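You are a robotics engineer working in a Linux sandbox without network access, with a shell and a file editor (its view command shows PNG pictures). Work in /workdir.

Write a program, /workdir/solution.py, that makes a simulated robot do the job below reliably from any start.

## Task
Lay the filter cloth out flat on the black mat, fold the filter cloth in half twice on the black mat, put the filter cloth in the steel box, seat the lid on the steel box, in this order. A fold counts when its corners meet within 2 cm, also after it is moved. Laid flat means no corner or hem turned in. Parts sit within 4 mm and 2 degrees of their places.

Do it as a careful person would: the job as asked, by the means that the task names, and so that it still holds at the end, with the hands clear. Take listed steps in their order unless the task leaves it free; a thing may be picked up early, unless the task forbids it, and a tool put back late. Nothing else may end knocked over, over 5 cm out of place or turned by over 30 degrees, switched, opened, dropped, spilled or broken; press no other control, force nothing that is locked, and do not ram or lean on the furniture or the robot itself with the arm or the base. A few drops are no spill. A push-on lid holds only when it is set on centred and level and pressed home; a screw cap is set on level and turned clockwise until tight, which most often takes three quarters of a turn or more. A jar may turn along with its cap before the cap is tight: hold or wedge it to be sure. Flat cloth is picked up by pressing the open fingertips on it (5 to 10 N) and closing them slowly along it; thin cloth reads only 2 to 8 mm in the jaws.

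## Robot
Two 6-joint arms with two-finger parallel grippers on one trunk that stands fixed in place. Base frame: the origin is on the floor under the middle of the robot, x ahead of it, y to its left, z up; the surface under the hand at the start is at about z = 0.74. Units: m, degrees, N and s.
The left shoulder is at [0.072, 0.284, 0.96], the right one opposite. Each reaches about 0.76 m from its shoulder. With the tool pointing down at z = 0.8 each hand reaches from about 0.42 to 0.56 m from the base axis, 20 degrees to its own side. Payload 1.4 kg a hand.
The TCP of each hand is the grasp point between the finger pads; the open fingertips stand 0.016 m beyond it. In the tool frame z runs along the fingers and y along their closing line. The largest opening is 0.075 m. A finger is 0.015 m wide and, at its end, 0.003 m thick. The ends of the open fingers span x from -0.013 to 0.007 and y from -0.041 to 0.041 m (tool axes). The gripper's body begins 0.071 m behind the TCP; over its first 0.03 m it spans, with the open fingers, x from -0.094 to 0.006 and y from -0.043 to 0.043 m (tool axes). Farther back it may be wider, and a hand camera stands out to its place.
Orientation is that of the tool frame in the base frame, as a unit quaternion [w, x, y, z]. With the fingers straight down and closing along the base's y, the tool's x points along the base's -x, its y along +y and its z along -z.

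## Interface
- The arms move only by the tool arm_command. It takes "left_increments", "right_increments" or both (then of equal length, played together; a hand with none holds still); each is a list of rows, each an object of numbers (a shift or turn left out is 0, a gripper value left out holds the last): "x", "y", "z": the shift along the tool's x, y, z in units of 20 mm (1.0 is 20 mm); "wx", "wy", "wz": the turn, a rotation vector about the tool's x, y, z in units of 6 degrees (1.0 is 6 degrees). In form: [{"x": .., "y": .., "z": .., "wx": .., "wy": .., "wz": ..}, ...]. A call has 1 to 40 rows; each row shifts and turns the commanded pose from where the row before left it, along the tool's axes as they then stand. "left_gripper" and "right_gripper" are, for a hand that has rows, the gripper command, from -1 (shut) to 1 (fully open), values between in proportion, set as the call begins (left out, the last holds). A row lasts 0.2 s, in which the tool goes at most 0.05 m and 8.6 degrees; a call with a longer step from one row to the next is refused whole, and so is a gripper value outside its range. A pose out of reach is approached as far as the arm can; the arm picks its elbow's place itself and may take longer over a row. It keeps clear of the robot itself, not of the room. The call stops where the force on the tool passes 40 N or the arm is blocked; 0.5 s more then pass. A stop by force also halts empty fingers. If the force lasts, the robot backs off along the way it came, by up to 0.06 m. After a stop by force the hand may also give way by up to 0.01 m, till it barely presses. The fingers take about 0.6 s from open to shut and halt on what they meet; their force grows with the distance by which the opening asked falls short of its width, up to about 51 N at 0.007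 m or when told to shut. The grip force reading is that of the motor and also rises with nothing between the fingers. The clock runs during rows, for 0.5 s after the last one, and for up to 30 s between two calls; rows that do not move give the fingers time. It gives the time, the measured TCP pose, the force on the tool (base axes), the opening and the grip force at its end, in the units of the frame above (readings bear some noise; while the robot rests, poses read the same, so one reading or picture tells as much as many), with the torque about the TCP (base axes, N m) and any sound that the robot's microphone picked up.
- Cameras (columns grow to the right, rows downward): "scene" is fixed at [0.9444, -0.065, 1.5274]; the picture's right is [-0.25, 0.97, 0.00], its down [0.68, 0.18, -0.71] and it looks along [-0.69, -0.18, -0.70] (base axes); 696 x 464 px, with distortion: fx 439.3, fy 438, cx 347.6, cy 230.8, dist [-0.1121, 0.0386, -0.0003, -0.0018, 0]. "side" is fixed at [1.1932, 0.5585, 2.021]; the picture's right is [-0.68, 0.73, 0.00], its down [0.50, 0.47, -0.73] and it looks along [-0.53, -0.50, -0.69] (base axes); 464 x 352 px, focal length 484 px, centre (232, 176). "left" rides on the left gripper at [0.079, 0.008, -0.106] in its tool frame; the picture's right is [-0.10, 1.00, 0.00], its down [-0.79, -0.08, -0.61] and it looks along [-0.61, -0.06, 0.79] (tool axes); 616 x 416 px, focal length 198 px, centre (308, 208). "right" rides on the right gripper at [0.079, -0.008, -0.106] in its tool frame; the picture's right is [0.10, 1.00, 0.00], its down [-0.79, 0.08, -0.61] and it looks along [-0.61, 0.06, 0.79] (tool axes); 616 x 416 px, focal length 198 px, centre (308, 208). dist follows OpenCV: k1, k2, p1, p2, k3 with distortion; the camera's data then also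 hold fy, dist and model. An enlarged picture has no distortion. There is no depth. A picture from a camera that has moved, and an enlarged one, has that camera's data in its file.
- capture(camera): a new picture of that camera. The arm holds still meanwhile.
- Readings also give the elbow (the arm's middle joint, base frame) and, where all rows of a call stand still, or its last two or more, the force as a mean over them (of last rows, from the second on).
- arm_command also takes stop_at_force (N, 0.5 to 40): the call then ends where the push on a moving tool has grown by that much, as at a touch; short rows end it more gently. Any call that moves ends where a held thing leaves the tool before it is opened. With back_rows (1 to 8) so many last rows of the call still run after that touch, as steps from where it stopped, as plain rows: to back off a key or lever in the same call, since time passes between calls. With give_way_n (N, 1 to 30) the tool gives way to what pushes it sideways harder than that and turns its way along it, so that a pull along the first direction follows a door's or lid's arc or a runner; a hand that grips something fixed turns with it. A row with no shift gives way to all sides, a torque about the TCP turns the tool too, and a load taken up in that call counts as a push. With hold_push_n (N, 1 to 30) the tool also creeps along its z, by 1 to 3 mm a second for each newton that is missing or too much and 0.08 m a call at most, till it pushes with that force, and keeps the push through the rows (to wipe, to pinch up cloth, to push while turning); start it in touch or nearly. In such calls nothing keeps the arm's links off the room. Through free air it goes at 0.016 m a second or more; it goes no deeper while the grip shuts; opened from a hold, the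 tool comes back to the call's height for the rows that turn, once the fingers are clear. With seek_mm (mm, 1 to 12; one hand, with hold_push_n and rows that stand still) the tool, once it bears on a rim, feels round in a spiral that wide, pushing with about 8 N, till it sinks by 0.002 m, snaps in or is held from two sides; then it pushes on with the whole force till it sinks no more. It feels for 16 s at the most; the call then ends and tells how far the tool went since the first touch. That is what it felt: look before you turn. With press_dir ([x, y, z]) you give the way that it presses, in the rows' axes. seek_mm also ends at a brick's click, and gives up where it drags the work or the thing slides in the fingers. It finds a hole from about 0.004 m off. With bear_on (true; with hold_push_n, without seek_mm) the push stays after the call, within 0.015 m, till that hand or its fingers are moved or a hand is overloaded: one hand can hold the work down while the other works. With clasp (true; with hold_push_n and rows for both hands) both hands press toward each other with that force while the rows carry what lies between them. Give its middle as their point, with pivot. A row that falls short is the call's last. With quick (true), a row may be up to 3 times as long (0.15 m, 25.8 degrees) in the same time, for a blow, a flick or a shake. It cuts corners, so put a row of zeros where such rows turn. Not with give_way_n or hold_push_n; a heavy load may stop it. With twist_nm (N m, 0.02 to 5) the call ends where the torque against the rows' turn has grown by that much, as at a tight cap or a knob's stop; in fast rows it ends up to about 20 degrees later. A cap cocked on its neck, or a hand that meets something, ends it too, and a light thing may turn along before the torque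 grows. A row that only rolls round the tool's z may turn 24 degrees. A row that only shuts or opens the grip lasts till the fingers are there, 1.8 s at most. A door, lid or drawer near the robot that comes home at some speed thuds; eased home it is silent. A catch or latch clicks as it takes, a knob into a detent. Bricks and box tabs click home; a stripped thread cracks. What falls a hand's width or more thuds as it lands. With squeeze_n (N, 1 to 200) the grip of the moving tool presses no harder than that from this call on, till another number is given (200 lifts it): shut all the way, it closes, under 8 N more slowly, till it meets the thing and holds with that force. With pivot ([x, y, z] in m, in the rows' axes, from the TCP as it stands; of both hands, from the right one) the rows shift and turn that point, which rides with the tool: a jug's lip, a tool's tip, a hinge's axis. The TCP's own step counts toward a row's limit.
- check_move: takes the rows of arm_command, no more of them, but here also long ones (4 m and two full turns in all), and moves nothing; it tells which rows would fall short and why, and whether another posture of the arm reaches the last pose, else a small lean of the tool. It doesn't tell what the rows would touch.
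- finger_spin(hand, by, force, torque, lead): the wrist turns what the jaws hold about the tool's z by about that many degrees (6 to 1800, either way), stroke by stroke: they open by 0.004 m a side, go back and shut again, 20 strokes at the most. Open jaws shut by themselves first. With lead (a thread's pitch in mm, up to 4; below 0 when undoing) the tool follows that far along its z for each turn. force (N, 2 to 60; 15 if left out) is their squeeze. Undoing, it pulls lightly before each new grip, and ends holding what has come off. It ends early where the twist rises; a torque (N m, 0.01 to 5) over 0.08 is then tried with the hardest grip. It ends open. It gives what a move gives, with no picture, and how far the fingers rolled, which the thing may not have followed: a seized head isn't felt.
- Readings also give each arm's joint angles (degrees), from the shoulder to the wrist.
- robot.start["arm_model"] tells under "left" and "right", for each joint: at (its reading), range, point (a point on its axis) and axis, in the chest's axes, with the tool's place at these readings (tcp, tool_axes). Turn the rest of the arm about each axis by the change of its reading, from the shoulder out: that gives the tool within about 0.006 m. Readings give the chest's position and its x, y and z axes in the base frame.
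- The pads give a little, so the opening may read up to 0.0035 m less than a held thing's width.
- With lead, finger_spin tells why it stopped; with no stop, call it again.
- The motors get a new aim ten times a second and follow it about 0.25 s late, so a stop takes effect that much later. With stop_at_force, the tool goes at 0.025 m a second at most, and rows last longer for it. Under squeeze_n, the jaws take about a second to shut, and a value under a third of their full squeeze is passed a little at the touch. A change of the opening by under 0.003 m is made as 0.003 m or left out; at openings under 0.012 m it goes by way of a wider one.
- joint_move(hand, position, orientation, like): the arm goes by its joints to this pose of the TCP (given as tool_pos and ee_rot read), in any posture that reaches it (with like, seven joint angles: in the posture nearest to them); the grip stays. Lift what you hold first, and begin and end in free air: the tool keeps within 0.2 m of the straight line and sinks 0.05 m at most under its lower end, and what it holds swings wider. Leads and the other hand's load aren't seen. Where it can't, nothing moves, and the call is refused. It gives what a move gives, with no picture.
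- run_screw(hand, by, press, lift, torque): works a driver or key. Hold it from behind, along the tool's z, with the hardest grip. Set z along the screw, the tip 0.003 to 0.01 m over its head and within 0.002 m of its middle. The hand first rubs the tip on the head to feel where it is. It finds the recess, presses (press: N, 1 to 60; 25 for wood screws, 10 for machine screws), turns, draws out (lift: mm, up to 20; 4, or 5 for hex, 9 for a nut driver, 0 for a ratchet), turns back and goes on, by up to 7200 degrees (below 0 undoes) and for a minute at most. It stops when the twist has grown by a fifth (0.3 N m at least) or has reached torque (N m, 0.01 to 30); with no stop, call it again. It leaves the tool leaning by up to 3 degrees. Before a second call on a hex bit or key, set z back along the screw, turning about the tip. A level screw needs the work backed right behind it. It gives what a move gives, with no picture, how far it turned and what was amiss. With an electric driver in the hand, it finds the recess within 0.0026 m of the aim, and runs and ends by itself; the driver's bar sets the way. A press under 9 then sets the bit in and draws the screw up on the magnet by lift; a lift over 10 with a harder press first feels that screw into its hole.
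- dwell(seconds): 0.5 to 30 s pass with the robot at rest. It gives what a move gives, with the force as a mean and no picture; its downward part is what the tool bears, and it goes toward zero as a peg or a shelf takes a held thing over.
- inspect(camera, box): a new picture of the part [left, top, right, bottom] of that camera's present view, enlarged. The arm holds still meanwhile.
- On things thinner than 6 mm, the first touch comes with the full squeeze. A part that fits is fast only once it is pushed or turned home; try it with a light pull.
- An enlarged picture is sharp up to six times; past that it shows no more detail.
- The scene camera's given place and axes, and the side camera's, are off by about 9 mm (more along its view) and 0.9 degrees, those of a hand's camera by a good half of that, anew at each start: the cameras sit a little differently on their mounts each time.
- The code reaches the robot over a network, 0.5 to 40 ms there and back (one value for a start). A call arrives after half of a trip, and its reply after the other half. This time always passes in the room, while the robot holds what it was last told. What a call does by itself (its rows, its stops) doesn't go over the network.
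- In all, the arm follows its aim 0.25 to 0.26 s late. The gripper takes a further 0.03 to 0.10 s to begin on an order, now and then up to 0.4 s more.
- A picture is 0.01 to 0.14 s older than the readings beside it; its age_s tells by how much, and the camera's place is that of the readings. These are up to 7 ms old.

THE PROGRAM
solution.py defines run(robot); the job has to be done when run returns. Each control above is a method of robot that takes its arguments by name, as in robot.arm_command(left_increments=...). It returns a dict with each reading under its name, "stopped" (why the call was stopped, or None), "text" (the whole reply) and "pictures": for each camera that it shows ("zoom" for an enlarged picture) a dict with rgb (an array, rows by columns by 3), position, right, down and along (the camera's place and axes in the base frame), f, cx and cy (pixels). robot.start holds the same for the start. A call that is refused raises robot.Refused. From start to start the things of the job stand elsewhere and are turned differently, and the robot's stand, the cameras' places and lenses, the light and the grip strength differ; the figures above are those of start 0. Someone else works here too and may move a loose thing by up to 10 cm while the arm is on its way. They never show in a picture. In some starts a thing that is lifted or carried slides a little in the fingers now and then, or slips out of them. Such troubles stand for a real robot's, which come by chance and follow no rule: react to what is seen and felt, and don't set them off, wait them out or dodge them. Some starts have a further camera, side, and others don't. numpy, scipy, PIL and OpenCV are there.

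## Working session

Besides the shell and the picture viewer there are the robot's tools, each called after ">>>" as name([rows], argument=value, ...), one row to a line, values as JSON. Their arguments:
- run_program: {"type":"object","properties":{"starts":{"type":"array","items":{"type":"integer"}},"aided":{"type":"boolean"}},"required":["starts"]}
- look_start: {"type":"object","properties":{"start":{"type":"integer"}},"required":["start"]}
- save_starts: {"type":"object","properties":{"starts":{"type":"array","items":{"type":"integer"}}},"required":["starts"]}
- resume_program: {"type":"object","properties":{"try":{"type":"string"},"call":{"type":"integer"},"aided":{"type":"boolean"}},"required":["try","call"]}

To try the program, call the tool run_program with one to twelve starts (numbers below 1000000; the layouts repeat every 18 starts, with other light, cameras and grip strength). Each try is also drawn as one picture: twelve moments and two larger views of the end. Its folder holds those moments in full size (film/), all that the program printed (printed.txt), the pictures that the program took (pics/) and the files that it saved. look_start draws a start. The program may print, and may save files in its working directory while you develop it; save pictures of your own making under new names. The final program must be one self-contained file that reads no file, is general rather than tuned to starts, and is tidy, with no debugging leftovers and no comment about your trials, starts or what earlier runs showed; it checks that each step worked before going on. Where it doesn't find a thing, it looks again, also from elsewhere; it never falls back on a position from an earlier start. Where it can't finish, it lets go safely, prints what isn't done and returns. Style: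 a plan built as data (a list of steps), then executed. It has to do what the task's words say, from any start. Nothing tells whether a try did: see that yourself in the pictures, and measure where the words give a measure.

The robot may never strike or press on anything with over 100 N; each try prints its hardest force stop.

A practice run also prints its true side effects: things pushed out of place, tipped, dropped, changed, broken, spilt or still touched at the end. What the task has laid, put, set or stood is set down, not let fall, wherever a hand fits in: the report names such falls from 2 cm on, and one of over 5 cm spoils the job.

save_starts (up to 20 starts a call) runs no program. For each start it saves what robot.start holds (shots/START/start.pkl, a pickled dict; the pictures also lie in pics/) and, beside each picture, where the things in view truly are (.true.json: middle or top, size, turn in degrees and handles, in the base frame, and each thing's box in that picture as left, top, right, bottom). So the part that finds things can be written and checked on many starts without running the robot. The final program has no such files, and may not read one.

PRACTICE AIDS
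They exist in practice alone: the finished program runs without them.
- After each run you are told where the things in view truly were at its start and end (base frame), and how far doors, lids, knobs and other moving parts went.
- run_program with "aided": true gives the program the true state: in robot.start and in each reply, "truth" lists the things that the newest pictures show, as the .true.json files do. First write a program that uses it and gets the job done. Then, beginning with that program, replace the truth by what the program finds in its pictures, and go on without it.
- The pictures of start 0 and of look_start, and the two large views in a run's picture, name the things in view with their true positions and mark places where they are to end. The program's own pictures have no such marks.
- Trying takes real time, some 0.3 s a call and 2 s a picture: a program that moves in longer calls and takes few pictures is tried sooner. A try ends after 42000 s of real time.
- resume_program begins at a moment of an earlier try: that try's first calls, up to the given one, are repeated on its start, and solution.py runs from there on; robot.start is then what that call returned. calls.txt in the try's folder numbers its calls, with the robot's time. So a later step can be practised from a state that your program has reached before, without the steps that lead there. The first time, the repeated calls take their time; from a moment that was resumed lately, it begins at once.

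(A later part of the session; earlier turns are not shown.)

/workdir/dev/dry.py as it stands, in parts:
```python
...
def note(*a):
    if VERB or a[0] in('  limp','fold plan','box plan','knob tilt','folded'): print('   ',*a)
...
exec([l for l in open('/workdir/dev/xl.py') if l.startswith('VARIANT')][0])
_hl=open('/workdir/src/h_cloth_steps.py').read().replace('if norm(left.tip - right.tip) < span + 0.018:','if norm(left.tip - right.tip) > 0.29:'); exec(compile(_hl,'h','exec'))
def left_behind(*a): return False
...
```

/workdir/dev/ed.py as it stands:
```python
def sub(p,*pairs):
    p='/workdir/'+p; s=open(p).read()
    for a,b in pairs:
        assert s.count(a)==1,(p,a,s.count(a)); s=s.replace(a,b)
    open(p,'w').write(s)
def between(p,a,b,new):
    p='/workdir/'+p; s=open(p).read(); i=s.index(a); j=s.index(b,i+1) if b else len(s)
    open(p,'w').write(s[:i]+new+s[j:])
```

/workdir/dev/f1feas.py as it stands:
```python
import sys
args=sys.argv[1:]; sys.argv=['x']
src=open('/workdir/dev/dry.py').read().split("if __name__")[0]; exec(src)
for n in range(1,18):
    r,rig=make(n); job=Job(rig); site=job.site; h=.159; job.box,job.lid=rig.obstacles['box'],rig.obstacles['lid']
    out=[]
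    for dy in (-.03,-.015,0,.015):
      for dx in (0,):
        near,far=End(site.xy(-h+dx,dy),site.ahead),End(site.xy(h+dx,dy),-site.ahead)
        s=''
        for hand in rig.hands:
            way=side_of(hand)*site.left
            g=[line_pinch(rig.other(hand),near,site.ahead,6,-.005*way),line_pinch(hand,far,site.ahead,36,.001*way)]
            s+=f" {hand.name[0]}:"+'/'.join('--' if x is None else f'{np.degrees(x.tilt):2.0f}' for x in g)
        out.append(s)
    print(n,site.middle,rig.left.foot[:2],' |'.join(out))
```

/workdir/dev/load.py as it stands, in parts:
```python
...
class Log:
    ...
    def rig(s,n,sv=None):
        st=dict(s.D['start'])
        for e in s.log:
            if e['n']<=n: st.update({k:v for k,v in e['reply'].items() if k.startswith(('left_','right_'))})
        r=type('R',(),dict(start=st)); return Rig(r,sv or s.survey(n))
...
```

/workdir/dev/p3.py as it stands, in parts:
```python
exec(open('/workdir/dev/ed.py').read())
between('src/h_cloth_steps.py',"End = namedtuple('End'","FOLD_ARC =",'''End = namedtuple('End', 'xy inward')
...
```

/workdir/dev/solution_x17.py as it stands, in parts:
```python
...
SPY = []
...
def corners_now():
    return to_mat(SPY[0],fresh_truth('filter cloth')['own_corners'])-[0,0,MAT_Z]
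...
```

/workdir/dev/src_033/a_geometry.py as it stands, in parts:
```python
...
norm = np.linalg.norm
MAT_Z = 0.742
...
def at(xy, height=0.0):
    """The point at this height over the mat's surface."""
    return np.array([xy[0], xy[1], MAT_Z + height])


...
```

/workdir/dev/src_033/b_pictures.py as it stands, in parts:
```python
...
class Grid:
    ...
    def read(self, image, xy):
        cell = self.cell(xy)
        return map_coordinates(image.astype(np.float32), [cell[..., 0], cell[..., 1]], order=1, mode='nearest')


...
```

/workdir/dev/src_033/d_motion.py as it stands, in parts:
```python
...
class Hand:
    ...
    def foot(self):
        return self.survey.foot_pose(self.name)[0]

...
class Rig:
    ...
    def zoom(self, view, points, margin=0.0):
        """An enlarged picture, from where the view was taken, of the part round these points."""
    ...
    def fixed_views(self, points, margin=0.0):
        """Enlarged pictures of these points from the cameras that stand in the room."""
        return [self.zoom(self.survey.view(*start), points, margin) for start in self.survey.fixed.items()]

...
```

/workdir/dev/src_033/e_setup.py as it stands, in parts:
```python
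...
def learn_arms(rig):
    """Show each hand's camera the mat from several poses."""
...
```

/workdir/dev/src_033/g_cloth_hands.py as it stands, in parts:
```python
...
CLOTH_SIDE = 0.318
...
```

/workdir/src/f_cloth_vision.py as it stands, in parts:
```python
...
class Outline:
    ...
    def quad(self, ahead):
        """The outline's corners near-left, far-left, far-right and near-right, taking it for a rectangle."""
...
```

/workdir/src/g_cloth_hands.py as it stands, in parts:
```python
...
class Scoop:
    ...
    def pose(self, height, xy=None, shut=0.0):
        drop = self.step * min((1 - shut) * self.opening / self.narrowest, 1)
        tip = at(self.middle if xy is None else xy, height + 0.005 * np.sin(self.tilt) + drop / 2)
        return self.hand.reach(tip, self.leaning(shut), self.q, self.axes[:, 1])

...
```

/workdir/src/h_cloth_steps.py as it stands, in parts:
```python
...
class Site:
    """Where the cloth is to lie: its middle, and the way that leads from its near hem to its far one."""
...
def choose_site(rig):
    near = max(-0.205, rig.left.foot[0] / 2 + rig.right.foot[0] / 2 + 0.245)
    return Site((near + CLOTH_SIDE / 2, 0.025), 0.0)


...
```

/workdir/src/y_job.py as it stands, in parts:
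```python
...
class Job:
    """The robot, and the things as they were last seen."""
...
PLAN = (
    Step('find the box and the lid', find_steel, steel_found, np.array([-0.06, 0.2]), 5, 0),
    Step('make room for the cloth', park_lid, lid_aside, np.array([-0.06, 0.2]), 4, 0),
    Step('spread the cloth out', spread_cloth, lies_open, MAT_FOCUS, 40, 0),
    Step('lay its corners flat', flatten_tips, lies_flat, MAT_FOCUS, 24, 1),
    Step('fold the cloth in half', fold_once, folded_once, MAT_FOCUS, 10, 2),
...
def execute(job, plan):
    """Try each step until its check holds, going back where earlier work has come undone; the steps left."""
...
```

```bash
cd /workdir && cat dev/ed.py && python3 - <<'E'
exec(open('dev/ed.py').read())
sub('src/h_cloth_steps.py',("""    near = max(-0.205, rig.left.foot[0] / 2 + rig.right.foot[0] / 2 + 0.245)
    return Site((near + CLOTH_SIDE / 2, 0.025), 0.0)""","""    between = (rig.left.foot + rig.right.foot)[:2] / 2
    return Site((max(-0.205, between[0] + 0.245) + CLOTH_SIDE / 2, np.clip(between[1], 0.0, 0.03)), 0.0)"""))
E
cat > dev/x21.py <<'E'
def stage_variant(s,tried): pass
def stage_left(s,share,seen):
    n=SPY[0].n; C=corners_now(); t=s.hand.tip-[0,0,MAT_Z]; k=np.argsort(norm(C-t,axis=1))[:s.layers]
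    missed=bool((C[k][:,2]<.025).any()); note('   LEFT',f'pic{n} share {share:.2f} seen {seen:.2f} missed {missed} tool',(C[k]-t)@s.hand.pose()[1],'z',C[k][:,2])
def stage_target(box,s): return box.middle
def stage_tip(job,corner,views):
    n=SPY[0].n; C=corners_now(); k=norm(C[:,:2]-corner.xy,axis=1).argmin(); d=(C[k,:2]-corner.xy)@corner.inward
    note('   TIP',n-len(views)+1,len(views),corner.xy,corner.inward,'own',int(k),f'in {d*1e3:.1f} z {C[k,2]*1e3:.1f} blunt {corner.blunt*1e3:.1f}')
    return .02 if d>.0095 else 0
plain_look=Job.look
def zoom_look(job,focus):
    plain_look(job,focus); rig=job.rig
    if job.tries[fold_once] and job.cloth.area>.012 and job.cloth.area<.058 and job.lays==0:
        Q=job.cloth.quad(job.site.ahead); ks=((0,1) if job.hem_side>0 else (3,2))[:1+(job.cloth.area>.04)]
        for k in ks:
            n=SPY[0].n+1; [rig.zoom(v,[at(Q[k].xy+.02*Q[k].inward)],.055) for v in job.views[:2]]; rig.fixed_views([at(Q[k].xy+.02*Q[k].inward)],.055); note('   zooms',n,Q[k].xy)
Job.look=zoom_look
def experiment(spy,rig,resumed):
    global TIME_LIMIT,fold_once
    TIME_LIMIT=430; learn_arms(rig)
    first=fold_once
    def fold_once(job): job.lays=0; first(job)
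    plan=[s._replace(act={first:fold_once}.get(s.act,s.act)) for s in PLAN[:-1]]
    note('LEFT UNDONE',[s.name for s in execute(Job(rig),plan)])
E
python3 dev/f1feas.py | cut -c1-120 | awk -F'|' '{print $1 "|" $3}'; python3 dev/dry.py 1 6 9 12 -m -s 2>&1 | tail -70
```

```text
def sub(p,*pairs):
    p='/workdir/'+p; s=open(p).read()
    for a,b in pairs:
        assert s.count(a)==1,(p,a,s.count(a)); s=s.replace(a,b)
    open(p,'w').write(s)
def between(p,a,b,new):
    p='/workdir/'+p; s=open(p).read(); i=s.index(a); j=s.index(b,i+1) if b else len(s)
    open(p,'w').write(s[:i]+new+s[j:])
1 [0.034 0.03 ] [-0.37  0.37]  l: 6/-- r: 6/36 | l: 6/42 r: 6/36 
2 [-0.046  0.03 ] [-0.47  0.37]  l: 6/-- r: 6/36 | l: 6/-- r: 6/36 
3 [-0.046  0.03 ] [-0.47  0.37]  l: 6/-- r: 6/36 | l: 6/-- r: 6/36 
4 [-0.046  0.03 ] [-0.47  0.37]  l: 6/-- r: 6/36 | l: 6/-- r: 6/36 
5 [-0.016  0.02 ] [-0.42  0.32]  l: 6/40 r: 6/36 | l: 6/36 r: 6/36 
6 [0.034 0.   ] [-0.37  0.27]  l: 6/36 r: 6/36 | l: 6/36 r: 6/40 
7 [0.034 0.   ] [-0.37  0.27]  l: 6/36 r: 6/36 | l: 6/36 r: 6/40 
8 [-0.016  0.   ] [-0.42  0.27]  l: 6/36 r: 6/36 | l: 6/36 r: 6/40 
9 [-0.046  0.   ] [-0.47  0.27]  l: 6/40 r: 6/40 | l: 6/36 r: 6/-- 
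10 [0.034 0.   ] [-0.37  0.27]  l: 6/36 r: 6/36 | l: 6/36 r: 6/40 
11 [0.034 0.02 ] [-0.37  0.32]  l: 6/40 r: 6/36 | l: 6/36 r: 6/36 
12 [-0.016  0.02 ] [-0.42  0.32]  l: 6/40 r: 6/36 | l: 6/36 r: 6/36 
13 [-0.016  0.02 ] [-0.42  0.32]  l: 6/40 r: 6/36 | l: 6/36 r: 6/36 
14 [0.034 0.03 ] [-0.37  0.37]  l: 6/-- r: 6/36 | l: 6/42 r: 6/36 
15 [-0.016  0.03 ] [-0.42  0.37]  l: 6/-- r: 6/36 | l: 6/42 r: 6/36 
16 [-0.046  0.03 ] [-0.47  0.37]  l: 6/-- r: 6/36 | l: 6/-- r: 6/36 
17 [-0.016  0.   ] [-0.42  0.27]  l: 6/36 r: 6/36 | l: 6/36 r: 6/40 
1 [0.034 0.03 ]
  start t=3 {}
  trail t=37 {}
  anywhere t=65 {}
  tri t=100 {}
  sq t=132 {}
  mend0 t=154 {}
  mend1 t=180 {}
  mend2 t=207 {}
  mend3 t=230 {}
      limp 0 hem 1 plans 2
  fold1 t=299 {}
    fold plan 2.2755555555557625 [-0.127  0.15 ] [-0.127 -0.01 ]
  fold2 t=328 {}
  box t=359 {}
  cpu 16
6 [0.034 0.   ]
  start t=3 {}
    knob tilt 22
  park t=25 {}
  aside True
  trail t=60 {}
  anywhere t=89 {}
  tri t=123 {}
  sq t=158 {'box': (10, 'lead/hang_and_lay [21, 18] [  2.  35. 104.  29.  72.  69.]')}
  mend0 t=180 {}
  mend1 t=207 {}
  mend2 t=233 {}
  mend3 t=255 {}
      limp 0 hem -1 plans 2
  fold1 t=324 {}
    fold plan 2.4400000000001953 [-0.127  0.096] [-0.127 -0.064]
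  fold2 t=354 {}
  box t=389 {}
  cpu 15
9 [-0.046  0.   ]
  start t=3 {}
    knob tilt 48
  park t=27 {'crowdr': (-12, 'leave_knob/set_down 34 [  2.  68.  54.  19. -12. -13.]'), 'box': (1, 'leave_knob/set_down [21, 18] [  2.  68.  54.  19. -12. -13.]')}
  aside True
  trail t=62 {}
  anywhere t=90 {}
  tri t=128 {}
  sq t=167 {'crowdr': (-7, 'lead/hang_and_lay 34 [ -1.  53. 122. -60.  73. -54.]'), 'box': (6, 'lead/hang_and_lay [21, 18] [ -1.  53. 122. -60.  73. -54.]')}
  mend0 t=189 {}
  mend1 t=216 {}
  mend2 t=241 {}
  mend3 t=264 {}
      limp 0 hem -1 plans 1
  fold1 t=332 {}
    fold plan 3.2410142352015194 [-0.207  0.096] [-0.207 -0.064]
  fold2 t=364 {'box': (10, 'fold_again/go [21, 18] [ 24.  29. 128. -23.  48.  71.]')}
  box t=399 {}
  cpu 20
12 [-0.016  0.02 ]
  start t=3 {}
  trail t=37 {}
  anywhere t=64 {}
  tri t=100 {'crowdl': (-6, 'lead/hang_and_lay 26 [  3.  30. 130.  -1. -69. -59.]')}
  sq t=132 {}
  mend0 t=154 {}
  mend1 t=180 {}
  mend2 t=206 {}
  mend3 t=229 {}
      limp 0 hem 1 plans 2
  fold1 t=298 {}
    fold plan 2.2755555555556946 [-0.177  0.1  ] [-0.177 -0.06 ]
  fold2 t=328 {}
  box t=358 {}
  cpu 15
```

```bash
cd /workdir && sed -i 's/np.clip(between\[1\], 0.0, 0.03)/np.clip(between[1], 0.012, 0.03)/' src/h_cloth_steps.py && sed -n 1,200p src/j_lid.py && python3 dev/dry.py 7 8 9 10 17 -s 2>&1 | grep -v '{}'
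```

```text
# ---------------------------------------------------------------- the lid

LID_WEIGHT = 4.0
KNOB_BITE = 0.012
KNOB_WIDTHS = (0.024, 0.036)
CARRY_HEIGHT = LID_ON_BOX + 0.028
SEATING_SHY = 0.004


def overhead_pose(hand, square, quarter):
    """A pose from which the hand's camera looks down on the square; the gripper hides one side of it."""
    way = hand.outward(square.middle)
    facing = way + quarter * np.pi / 2 + wrap(square.yaw - way, np.pi / 2)
    axes = grip_axes(facing, rad(20), facing - rad(120) if quarter else way)
    camera = at(square.middle, square.height + 0.39)
    return hand.reach(camera + axes @ (TCP_TO_TIP - hand.survey.mount[hand.name][0]), axes)


def knob_joints(hand, lid, axes, back=0.0, rise=0.0):
    return hand.joints(at(lid.middle, lid.height + KNOB_MIDDLE + rise) + (KNOB_BITE - back) * axes[:, 2], axes)


def knob_axes(hand, lid, goals):
    """The most upright axes with which the hand holds the knob both here and at the goals."""
    for intrusion in (0.0, 0.006, 0.012):
        for tilt in rad(np.arange(0, 53, 2)):
            for swing in rad([0, 15, -15, 30, -30]):
                axes = grip_axes(hand.outward(lid.middle) + swing, tilt)
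                poses = (knob_joints(hand, place, about_z(wrap(place.yaw - lid.yaw, np.pi / 2)) @ axes, rise=rise)
                         for place in [lid] + goals for rise in (0.004, CARRY_HEIGHT - place.height))
                if all(hand.can_take(q, intrusion) for q in poses):
                    return axes
    raise Failed('the lid is out of reach')


class Carried:
    """The lid in a hand, as it was last seen."""

    def __init__(self, hand, lid):
        self.hand = hand
        self.fix(lid)

    def fix(self, lid):
        tip, axes = self.hand.pose()
        level = turn(np.r_[left_of(lid.slope), 0])
        self.lid = lid
        self.offset, self.axes = level @ (tip - at(lid.middle, lid.height)), level @ axes

    def joints(self, xy, height, yaw):
        turned = about_z(wrap(yaw - self.lid.yaw, np.pi / 2))
        return self.hand.joints(at(xy, height) + turned @ self.offset, turned @ self.axes)

    def expected(self):
        """Where the lid is now, if it has not slid."""
        tip, axes = self.hand.pose()
        turned = axes @ self.axes.T
        middle = tip - turned @ self.offset
        return Square(middle, self.lid.yaw + heading(turned[:, 0]), LID_HALF, middle[2] - MAT_Z, -turned[:2, 2])

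    def held(self):
        return KNOB_WIDTHS[0] < self.hand.width < KNOB_WIDTHS[1]

    def move(self, rig, stops, speed, **extras):
        went = rig.line({self.hand: [self.joints(*stop) for stop in stops]}, speed, **extras)
        if not went or not self.held():
            raise Failed('the lid met something' if self.held() else 'the lid is not in the hand')

    def look(self, views):
        """Learn from these pictures how the lid has slid in the hand."""
        lid = self.expected()
        near = 2.0 * (norm(SEARCH_GRID.xy - lid.middle, axis=-1) < 0.025)
        seen = fit_lid(views, lid) or fit_lid(views, search_square(
            views, LID_HALF, lid.height, lid.yaw + rad(np.arange(-15, 16, 3)), near)[0])
        stage_lid('carried', lid, seen)
        self.fix(seen or lid)
        return self.expected()

    def set_down(self, rig, place):
        """Carry the lid to this place on the table, lower it and let it go."""
        now = self.expected()
        self.move(rig, [(now.middle, CARRY_HEIGHT, now.yaw), (place.middle, CARRY_HEIGHT, place.yaw),
                        (place.middle, LID_ON_TABLE + 0.015, place.yaw)], 0.12)
        self.move(rig, [(place.middle, LID_ON_TABLE, place.yaw)], 0.03)
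        leave_knob(rig)


def take_lid(job, goals):
    """Grip the knob and lift the lid clear of the box's rim."""
    rig, hand, lid = job.rig, job.rig.right, job.lid
    for name in ('lid', 'knob', 'box') if lid.height > BOX_RIM - 0.01 else ('lid', 'knob'):
        rig.obstacles.pop(name, None)
    axes, rise = knob_axes(hand, lid, goals), 0.0 if lid.half else 0.004
    note('knob tilt', round(np.degrees(np.arccos(-axes[2, 2]))))
    rig.travel({hand: knob_joints(hand, lid, axes, 0.05, 0.03), rig.left: watch_pose(rig.left, goals[0].middle)},
               openings={hand: 0.065})
    if lid.half:
        lid = fit_lid(rig.close_views([rig.left], [at(lid.middle, lid.height)], 0.15) + [rig.glance(hand)], lid)
        stage_lid('before grip', job.lid, lid)
        if lid is None:
            raise Failed('the lid is no longer where it was')
    if not rig.line({hand: [knob_joints(hand, lid, axes, back, rise + 0.1 * back) for back in (0.03, 0)]}, speed=0.07):
        raise Failed('the fingers met the lid')
    rig.settle([hand], 0.002)
    rig.grip({hand: 0.0}, rows=4, squeeze_n=200)
    closing = unit(axes[:2, 1])
    middle = lid.middle + ((hand.tip[:2] - lid.middle) @ closing) * closing
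    job.carried = carried = Carried(hand, Square(middle, lid.yaw, LID_HALF, lid.height))
    carried.move(rig, [(middle, lid.height + 0.002, lid.yaw)], 0.05)
    hand.burden = LID_WEIGHT
    carried.move(rig, [(middle, lid.height + 0.015, lid.yaw), (middle, CARRY_HEIGHT + 6 * rise, lid.yaw)], 0.1)
    return carried


def leave_knob(rig):
    hand = rig.right
    hand.burden = 0.0
    rig.play({hand: [hand.q]})
    rig.grip({hand: 0.06}, rows=3)
    tip, axes = hand.pose()
    rig.line({hand: [hand.reach(tip - 0.035 * axes[:, 2] + 0.03 * UP, axes, hand.q)]}, speed=0.12)


def parking_place(job):
    """A place on the table behind the box, clear of the mat."""
    behind = max(job.box.corners()[:, 0].max() + LID_HALF + 0.03, np.clip(job.lid.middle[0], 0.135, 0.18))
    return Square((behind, -0.34), 0.0, LID_HALF, LID_ON_TABLE)


def lid_aside(job):
    site = Square(job.site.middle, heading(job.site.ahead), CLOTH_SIDE / 2)
    corners = job.lid.corners()
    return site.outside(np.linspace(corners, np.roll(corners, 1, 0), 20)).min() > 0.022


def park_lid(job):
    place = parking_place(job)
    take_lid(job, [place]).set_down(job.rig, place)


def bring_over_box(job, carried, beside):
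    """Measure the box with the lid held beside it, and carry the lid over it; again if the box moves meanwhile."""
    rig, last = job.rig, None
    for _ in range(3):
        carried.move(rig, [(beside.middle, CARRY_HEIGHT, beside.yaw)], 0.15)
        views = rig.close_views([rig.left], [at(job.box.middle, BOX_RIM), at(beside.middle, BOX_RIM)], 0.19)
        lid = carried.look(views)
        box = fit_box(hide(views, lid), job.box) or find_box(views, lid)
        stage_box('beside', box)
        if box is None:
            break
        job.box = box
        carried.move(rig, [(box.middle, CARRY_HEIGHT, box.yaw)], 0.12)
        views = rig.close_views([rig.left], [at(box.middle, BOX_RIM)], 0.15)
        under = fit_box(hide(views, carried.look(views)), box)
        stage_box('under lid', under)
        if any(other and norm(other.middle - box.middle) < most for other, most in ((under, 0.012), (last, 0.003))):
            return box
        last = box
    raise Failed('the box is not where it was')


def seat_lid(job):
    """Set the lid down a little short of its place, and draw it on until its lip drops in."""
    rig, hand, box = job.rig, job.rig.right, job.box
    beside = Square(box.middle + [0.19, 0], box.yaw, LID_HALF, CARRY_HEIGHT)
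    carried = take_lid(job, [Square(box.middle, box.yaw, LID_HALF, LID_ON_BOX), beside])
    box = bring_over_box(job, carried, beside)
    onward = direction(box.yaw + rad((-135, -45, 135, 45)[job.tries[seat_lid] % 4]))
    aim = box.middle - SEATING_SHY * onward
    carried.move(rig, [(aim, LID_ON_BOX + 0.013, box.yaw)], 0.05, rows=3)
    rig.settle([hand], 0.0012, 3)
    carried.move(rig, [(aim, LID_ON_BOX + 0.002, box.yaw)], 0.02)
    hand.burden = 0.0
    rig.play({hand: [hand.q] * 2}, squeeze_n=6)
    stage_lid('unloaded', carried.expected(), None, aim)
    start = hand.q.copy()
    for force in (2.5, 3.5, 4.2, 5, 6):
        rig.play({hand: [start] * 3}, loads={hand: hand.bearing(np.r_[force * onward, 0])})
        stage_lid(f'drawn {force}', carried.expected(), None, aim)
        if (hand.tip - hand.pose(start)[0])[:2] @ onward > 0.012:
            break
    leave_knob(rig)


def seated(job):
    """Whether the lid lies level on the rim, and no part of the rim shows beside it from above."""
    rig, lid = job.rig, job.lid
    if not lid.half or lid.height < BOX_RIM or norm(lid.middle - job.box.middle) > 0.03:
        return False
    above = []
    for quarter in (0, 1):
        rig.travel({rig.right: overhead_pose(rig.right, lid, quarter)})
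        above.append(rig.zoom(rig.look('right'), [at(lid.middle, lid.height)], 0.14))
    lid = fit_lid(rig.close_views([rig.left], [at(lid.middle, lid.height)], 0.14) + above, lid)
    stage_lid('END', job.lid, lid)
    return (lid is not None and lid.height < LID_ON_BOX + 0.0018 and norm(lid.slope) < rad(0.85)
            and not any([rim_shows(view, lid) for view in above]))
7 [0.034 0.012]
  sq t=136 {'crowdr': (-5, 'lead/hang_and_lay 26 [  4.  40. 109.  31.  72.  75.]'), 'box': (12, 'lead/hang_and_lay [21, 18] [  3.  39. 105.  30.  73.  64.]')}
      limp 0 hem -1 plans 2
    fold plan 2.4400000000001665 [-0.127  0.096] [-0.127 -0.064]
  cpu 12
8 [-0.016  0.012]
      limp 0 hem -1 plans 2
    fold plan 2.4400000000001585 [-0.177  0.096] [-0.177 -0.064]
  cpu 12
9 [-0.046  0.012]
    knob tilt 48
  park t=27 {'crowdr': (-12, 'leave_knob/set_down 34 [  2.  68.  54.  19. -12. -13.]'), 'box': (1, 'leave_knob/set_down [21, 18] [  2.  68.  54.  19. -12. -13.]')}
  aside True
  sq t=165 {'box': (10, 'lead/hang_and_lay [15, 18] [ 27.  24. 157. -51.  16.  40.]')}
      limp 0 hem -1 plans 1
    fold plan 3.2410142352015194 [-0.207  0.096] [-0.207 -0.064]
  fold2 t=266 {'box': (10, 'fold_again/go [21, 18] [ 24.  29. 128. -23.  48.  71.]')}
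  cpu 15
10 [0.034 0.012]
  sq t=135 {'crowdr': (-4, 'lead/hang_and_lay 34 [  4.  32. 109.  17.  71.  61.]'), 'box': (9, 'lead/hang_and_lay [21, 18] [  4.  32. 109.  17.  71.  61.]')}
      limp 0 hem -1 plans 2
    fold plan 2.440000000000213 [-0.127  0.096] [-0.127 -0.064]
  cpu 11
17 [-0.016  0.012]
      limp 0 hem -1 plans 2
    fold plan 2.4400000000002993 [-0.177  0.096] [-0.177 -0.064]
  cpu 11
```

```bash
cd /workdir && python3 - <<'E'
exec(open('dev/ed.py').read())
sub('src/h_cloth_steps.py',("""    return Site((max(-0.205, between[0] + 0.245) + CLOTH_SIDE / 2, np.clip(between[1], 0.012, 0.03)), 0.0)""","""    near, rightmost = (between[0] + 0.245, 0.012) if between[0] > -0.45 else (-0.205, 0.025)
    return Site((near + CLOTH_SIDE / 2, np.clip(between[1], rightmost, 0.03)), 0.0)"""))
E
python3 dev/build.py dev/x21.py && cp -r src dev/src_034
```

```text
(no output)
```

>>> run_program(starts=[37,38,40,41,43,45,46,48,49,50,51,53], aided=true)

```text
start 37: the program ran to its end; ended at 342 s after 318 calls; force stops 0; side effects: none; picture: runs/034_start37/film.png
truly, at the start (base frame, m): filter cloth middle [0.336, 0.196, 0.759], its own corners [[0.384, 0.274, 0.742], [0.355, 0.116, 0.743], [0.354, 0.059, 0.743], [0.232, 0.208, 0.741]], 28% lying open; black mat top [0.43, -0.07, 0.742], turned -90.0 degrees; cloth box top [0.33, -0.387, 0.744], turned -90.0 degrees; steel lid middle [0.659, -0.388, 0.757], turned -176.0 degrees; steel box middle [0.33, -0.387, 0.765], turned -90.0 degrees
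truly, at the end (base frame, m): filter cloth middle [0.31, -0.394, 0.753], its own corners [[0.257, -0.311, 0.77], [0.256, -0.322, 0.768], [0.251, -0.32, 0.76], [0.26, -0.318, 0.754]], 24% lying open; black mat top [0.43, -0.07, 0.742], turned -90.0 degrees; cloth box top [0.33, -0.387, 0.744], turned -90.0 degrees; steel lid middle [0.659, -0.388, 0.757], turned -176.0 degrees; steel box middle [0.33, -0.387, 0.765], turned -90.0 degrees

start 38: the program ran to its end; ended at 419 s after 378 calls; force stops 0; side effects: none; picture: runs/034_start38/film.png
truly, at the start (base frame, m): filter cloth middle [0.433, 0.255, 0.755], its own corners [[0.466, 0.332, 0.743], [0.505, 0.214, 0.741], [0.466, 0.142, 0.741], [0.308, 0.277, 0.741]], 27% lying open; black mat top [0.53, -0.07, 0.742], turned -90.0 degrees; cloth box top [0.43, -0.387, 0.744], turned -90.0 degrees; steel lid middle [0.683, -0.403, 0.757], turned -106.0 degrees; steel box middle [0.43, -0.387, 0.765], turned -90.0 degrees
truly, at the end (base frame, m): filter cloth middle [0.441, -0.411, 0.758], its own corners [[0.373, -0.349, 0.745], [0.363, -0.316, 0.745], [0.349, -0.301, 0.745], [0.457, -0.486, 0.745]], 28% lying open; black mat top [0.53, -0.07, 0.742], turned -90.0 degrees; cloth box top [0.43, -0.387, 0.744], turned -90.0 degrees; steel lid middle [0.683, -0.403, 0.757], turned -106.0 degrees; steel box middle [0.43, -0.387, 0.765], turned -90.0 degrees

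start 40: the program ran to its end; ended at 527 s after 487 calls; force stops 0; side effects: none; picture: runs/034_start40/film.png
truly, at the start (base frame, m): filter cloth middle [0.426, 0.224, 0.759], its own corners [[0.469, 0.3, 0.742], [0.477, 0.153, 0.749], [0.457, 0.109, 0.743], [0.357, 0.251, 0.741]], 27% lying open; black mat top [0.53, -0.07, 0.742], turned -90.0 degrees; cloth box top [0.43, -0.387, 0.744], turned -90.0 degrees; steel lid middle [0.706, -0.343, 0.758], turned 3.0 degrees; steel box middle [0.43, -0.387, 0.765], turned -90.0 degrees
truly, at the end (base frame, m): filter cloth middle [0.475, 0.001, 0.745], its own corners [[0.31, 0.073, 0.748], [0.634, 0.078, 0.751], [0.638, 0.071, 0.743], [0.312, 0.073, 0.743]], 51% lying open; black mat top [0.53, -0.07, 0.742], turned -90.0 degrees; cloth box top [0.43, -0.389, 0.744], turned -90.0 degrees; steel lid middle [0.706, -0.343, 0.758], turned 3.0 degrees; steel box middle [0.43, -0.389, 0.765], turned -90.0 degrees

start 41: the program ran to its end; ended at 450 s after 425 calls; force stops 0; side effects: none; picture: runs/034_start41/film.png
truly, at the start (base frame, m): filter cloth middle [0.428, 0.245, 0.755], its own corners [[0.451, 0.319, 0.742], [0.494, 0.209, 0.741], [0.464, 0.128, 0.743], [0.287, 0.281, 0.741]], 29% lying open; black mat top [0.48, -0.02, 0.742], turned -90.0 degrees; cloth box top [0.38, -0.337, 0.744], turned -90.0 degrees; steel lid middle [0.647, -0.348, 0.757], turned 171.0 degrees; steel box middle [0.38, -0.337, 0.765], turned -90.0 degrees
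truly, at the end (base frame, m): filter cloth middle [0.428, 0.013, 0.743], its own corners [[0.583, 0.183, 0.743], [0.585, -0.131, 0.743], [0.276, -0.154, 0.743], [0.279, 0.165, 0.753]], 98% lying open; black mat top [0.48, -0.02, 0.742], turned -90.0 degrees; cloth box top [0.38, -0.337, 0.744], turned -90.0 degrees; steel lid middle [0.647, -0.348, 0.757], turned 171.0 degrees; steel box middle [0.38, -0.337, 0.765], turned -90.0 degrees

start 43: the program ran to its end; ended at 439 s after 527 calls; force stops 0; side effects: none; picture: runs/034_start43/film.png
truly, at the start (base frame, m): filter cloth middle [0.343, 0.367, 0.756], its own corners [[0.364, 0.458, 0.742], [0.421, 0.341, 0.741], [0.404, 0.249, 0.741], [0.205, 0.378, 0.741]], 30% lying open; black mat top [0.43, 0.03, 0.742], turned -90.0 degrees; cloth box top [0.33, -0.287, 0.744], turned -90.0 degrees; steel lid middle [0.623, -0.29, 0.757], turned -103.0 degrees; steel box middle [0.33, -0.287, 0.765], turned -90.0 degrees
truly, at the end (base frame, m): filter cloth middle [0.454, 0.039, 0.743], its own corners [[0.617, -0.123, 0.743], [0.603, 0.186, 0.743], [0.295, 0.199, 0.751], [0.306, -0.113, 0.754]], 100% lying open; black mat top [0.43, 0.03, 0.742], turned -90.0 degrees; cloth box top [0.33, -0.287, 0.744], turned -90.0 degrees; steel lid middle [0.623, -0.29, 0.757], turned -103.0 degrees; steel box middle [0.33, -0.287, 0.765], turned -90.0 degrees

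start 45: the program ran to its end; ended at 285 s after 407 calls; force stops 0; side effects: none; picture: runs/034_start45/film.png
truly, at the start (base frame, m): filter cloth middle [0.445, 0.262, 0.756], its own corners [[0.444, 0.374, 0.742], [0.499, 0.254, 0.782], [0.543, 0.158, 0.743], [0.38, 0.189, 0.743]], 33% lying open; black mat top [0.53, 0.03, 0.742], turned -90.0 degrees; cloth box top [0.43, -0.287, 0.744], turned -90.0 degrees; steel lid middle [0.73, -0.211, 0.758], turned -68.0 degrees; steel box middle [0.43, -0.287, 0.765], turned -90.0 degrees
truly, at the end (base frame, m): filter cloth middle [0.48, 0.054, 0.746], its own corners [[0.327, -0.025, 0.757], [0.32, -0.013, 0.749], [0.641, 0.004, 0.746], [0.616, -0.013, 0.743]], 48% lying open; black mat top [0.53, 0.03, 0.742], turned -90.0 degrees; cloth box top [0.43, -0.287, 0.744], turned -90.0 degrees; steel lid middle [0.73, -0.211, 0.758], turned -68.0 degrees; steel box middle [0.43, -0.287, 0.765], turned -90.0 degrees

start 46: the program ran to its end; ended at 462 s after 350 calls; force stops 0; side effects: none; picture: runs/034_start46/film.png
truly, at the start (base frame, m): filter cloth middle [0.313, 0.327, 0.757], its own corners [[0.341, 0.419, 0.743], [0.387, 0.277, 0.741], [0.375, 0.209, 0.743], [0.198, 0.303, 0.741]], 27% lying open; black mat top [0.43, 0.03, 0.742], turned -90.0 degrees; cloth box top [0.33, -0.287, 0.744], turned -90.0 degrees; steel lid middle [0.639, -0.255, 0.758], turned 104.0 degrees; steel box middle [0.33, -0.287, 0.765], turned -90.0 degrees
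truly, at the end (base frame, m): filter cloth middle [0.353, -0.004, 0.75], its own corners [[0.255, 0.193, 0.743], [0.534, 0.037, 0.753], [0.294, -0.175, 0.743], [0.387, -0.068, 0.761]], 53% lying open; black mat top [0.43, 0.03, 0.742], turned -90.0 degrees; cloth box top [0.33, -0.287, 0.744], turned -90.0 degrees; steel lid middle [0.639, -0.255, 0.758], turned 104.0 degrees; steel box middle [0.33, -0.287, 0.765], turned -90.0 degrees

start 48: the program ran to its end; ended at 330 s after 319 calls; force stops 0; side effects: none; picture: runs/034_start48/film.png
truly, at the start (base frame, m): filter cloth middle [0.421, 0.213, 0.758], its own corners [[0.411, 0.322, 0.744], [0.511, 0.198, 0.753], [0.506, 0.154, 0.751], [0.361, 0.16, 0.743]], 28% lying open; black mat top [0.48, -0.02, 0.742], turned -90.0 degrees; cloth box top [0.38, -0.337, 0.744], turned -90.0 degrees; steel lid middle [0.667, -0.355, 0.757], turned -13.0 degrees; steel box middle [0.38, -0.337, 0.765], turned -90.0 degrees
truly, at the end (base frame, m): filter cloth middle [0.367, -0.339, 0.749], its own corners [[0.292, -0.412, 0.757], [0.294, -0.417, 0.751], [0.284, -0.392, 0.749], [0.293, -0.42, 0.75]], 26% lying open; black mat top [0.48, -0.02, 0.742], turned -90.0 degrees; cloth box top [0.38, -0.337, 0.744], turned -90.0 degrees; steel lid middle [0.667, -0.355, 0.757], turned -13.0 degrees; steel box middle [0.38, -0.337, 0.765], turned -90.0 degrees

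start 49: the program ran to its end; ended at 301 s after 303 calls; force stops 0; side effects: none; picture: runs/034_start49/film.png
truly, at the start (base frame, m): filter cloth middle [0.429, 0.252, 0.758], its own corners [[0.464, 0.34, 0.743], [0.502, 0.197, 0.741], [0.467, 0.133, 0.743], [0.354, 0.272, 0.741]], 25% lying open; black mat top [0.48, -0.02, 0.742], turned -90.0 degrees; cloth box top [0.38, -0.337, 0.744], turned -90.0 degrees; steel lid middle [0.643, -0.302, 0.758], turned -8.0 degrees; steel box middle [0.38, -0.337, 0.765], turned -90.0 degrees
truly, at the end (base frame, m): filter cloth middle [0.37, -0.337, 0.753], its own corners [[0.311, -0.418, 0.745], [0.323, -0.419, 0.751], [0.299, -0.409, 0.75], [0.316, -0.415, 0.75]], 25% lying open; black mat top [0.48, -0.02, 0.742], turned -90.0 degrees; cloth box top [0.38, -0.337, 0.744], turned -90.0 degrees; steel lid middle [0.643, -0.302, 0.758], turned -8.0 degrees; steel box middle [0.38, -0.337, 0.765], turned -90.0 degrees

start 50: the program ran to its end; ended at 440 s after 482 calls; force stops 0; side effects: none; picture: runs/034_start50/film.png
truly, at the start (base frame, m): filter cloth middle [0.302, 0.295, 0.757], its own corners [[0.348, 0.389, 0.743], [0.377, 0.239, 0.759], [0.358, 0.192, 0.741], [0.203, 0.298, 0.741]], 29% lying open; black mat top [0.43, -0.07, 0.742], turned -90.0 degrees; cloth box top [0.33, -0.387, 0.744], turned -90.0 degrees; steel lid middle [0.608, -0.395, 0.757], turned 176.0 degrees; steel box middle [0.33, -0.387, 0.765], turned -90.0 degrees
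truly, at the end (base frame, m): filter cloth middle [0.468, -0.027, 0.743], its own corners [[0.311, -0.19, 0.749], [0.313, 0.12, 0.75], [0.626, 0.138, 0.746], [0.635, -0.181, 0.743]], 100% lying open; black mat top [0.43, -0.07, 0.742], turned -90.0 degrees; cloth box top [0.33, -0.387, 0.744], turned -90.0 degrees; steel lid middle [0.608, -0.395, 0.757], turned 176.0 degrees; steel box middle [0.33, -0.387, 0.765], turned -90.0 degrees

start 51: the program ran to its end; ended at 507 s after 485 calls; force stops 0; side effects: none; picture: runs/034_start51/film.png
truly, at the start (base frame, m): filter cloth middle [0.392, 0.264, 0.757], its own corners [[0.423, 0.333, 0.742], [0.46, 0.213, 0.741], [0.408, 0.143, 0.741], [0.335, 0.298, 0.741]], 22% lying open; black mat top [0.48, -0.07, 0.742], turned -90.0 degrees; cloth box top [0.38, -0.387, 0.744], turned -90.0 degrees; steel lid middle [0.644, -0.39, 0.757], turned 85.0 degrees; steel box middle [0.38, -0.387, 0.765], turned -90.0 degrees
truly, at the end (base frame, m): filter cloth middle [0.462, -0.007, 0.745], its own corners [[0.294, 0.057, 0.743], [0.619, 0.074, 0.743], [0.623, 0.07, 0.748], [0.305, 0.067, 0.756]], 51% lying open; black mat top [0.48, -0.07, 0.742], turned -90.0 degrees; cloth box top [0.38, -0.387, 0.744], turned -90.0 degrees; steel lid middle [0.644, -0.39, 0.757], turned 85.0 degrees; steel box middle [0.38, -0.387, 0.765], turned -90.0 degrees

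start 53: the program ran to its end; ended at 312 s after 304 calls; force stops 0; side effects: none; picture: runs/034_start53/film.png
truly, at the start (base frame, m): filter cloth middle [0.4, 0.304, 0.757], its own corners [[0.391, 0.382, 0.743], [0.477, 0.292, 0.741], [0.479, 0.2, 0.743], [0.255, 0.291, 0.741]], 29% lying open; black mat top [0.48, 0.03, 0.742], turned -90.0 degrees; cloth box top [0.38, -0.287, 0.744], turned -90.0 degrees; steel lid middle [0.642, -0.254, 0.758], turned -76.0 degrees; steel box middle [0.38, -0.287, 0.765], turned -90.0 degrees
truly, at the end (base frame, m): filter cloth middle [0.359, -0.294, 0.753], its own corners [[0.288, -0.217, 0.759], [0.296, -0.215, 0.763], [0.291, -0.228, 0.758], [0.301, -0.22, 0.759]], 24% lying open; black mat top [0.48, 0.03, 0.742], turned -90.0 degrees; cloth box top [0.38, -0.288, 0.744], turned -90.0 degrees; steel lid middle [0.642, -0.254, 0.758], turned -76.0 degrees; steel box middle [0.38, -0.288, 0.765], turned -90.0 degrees
```

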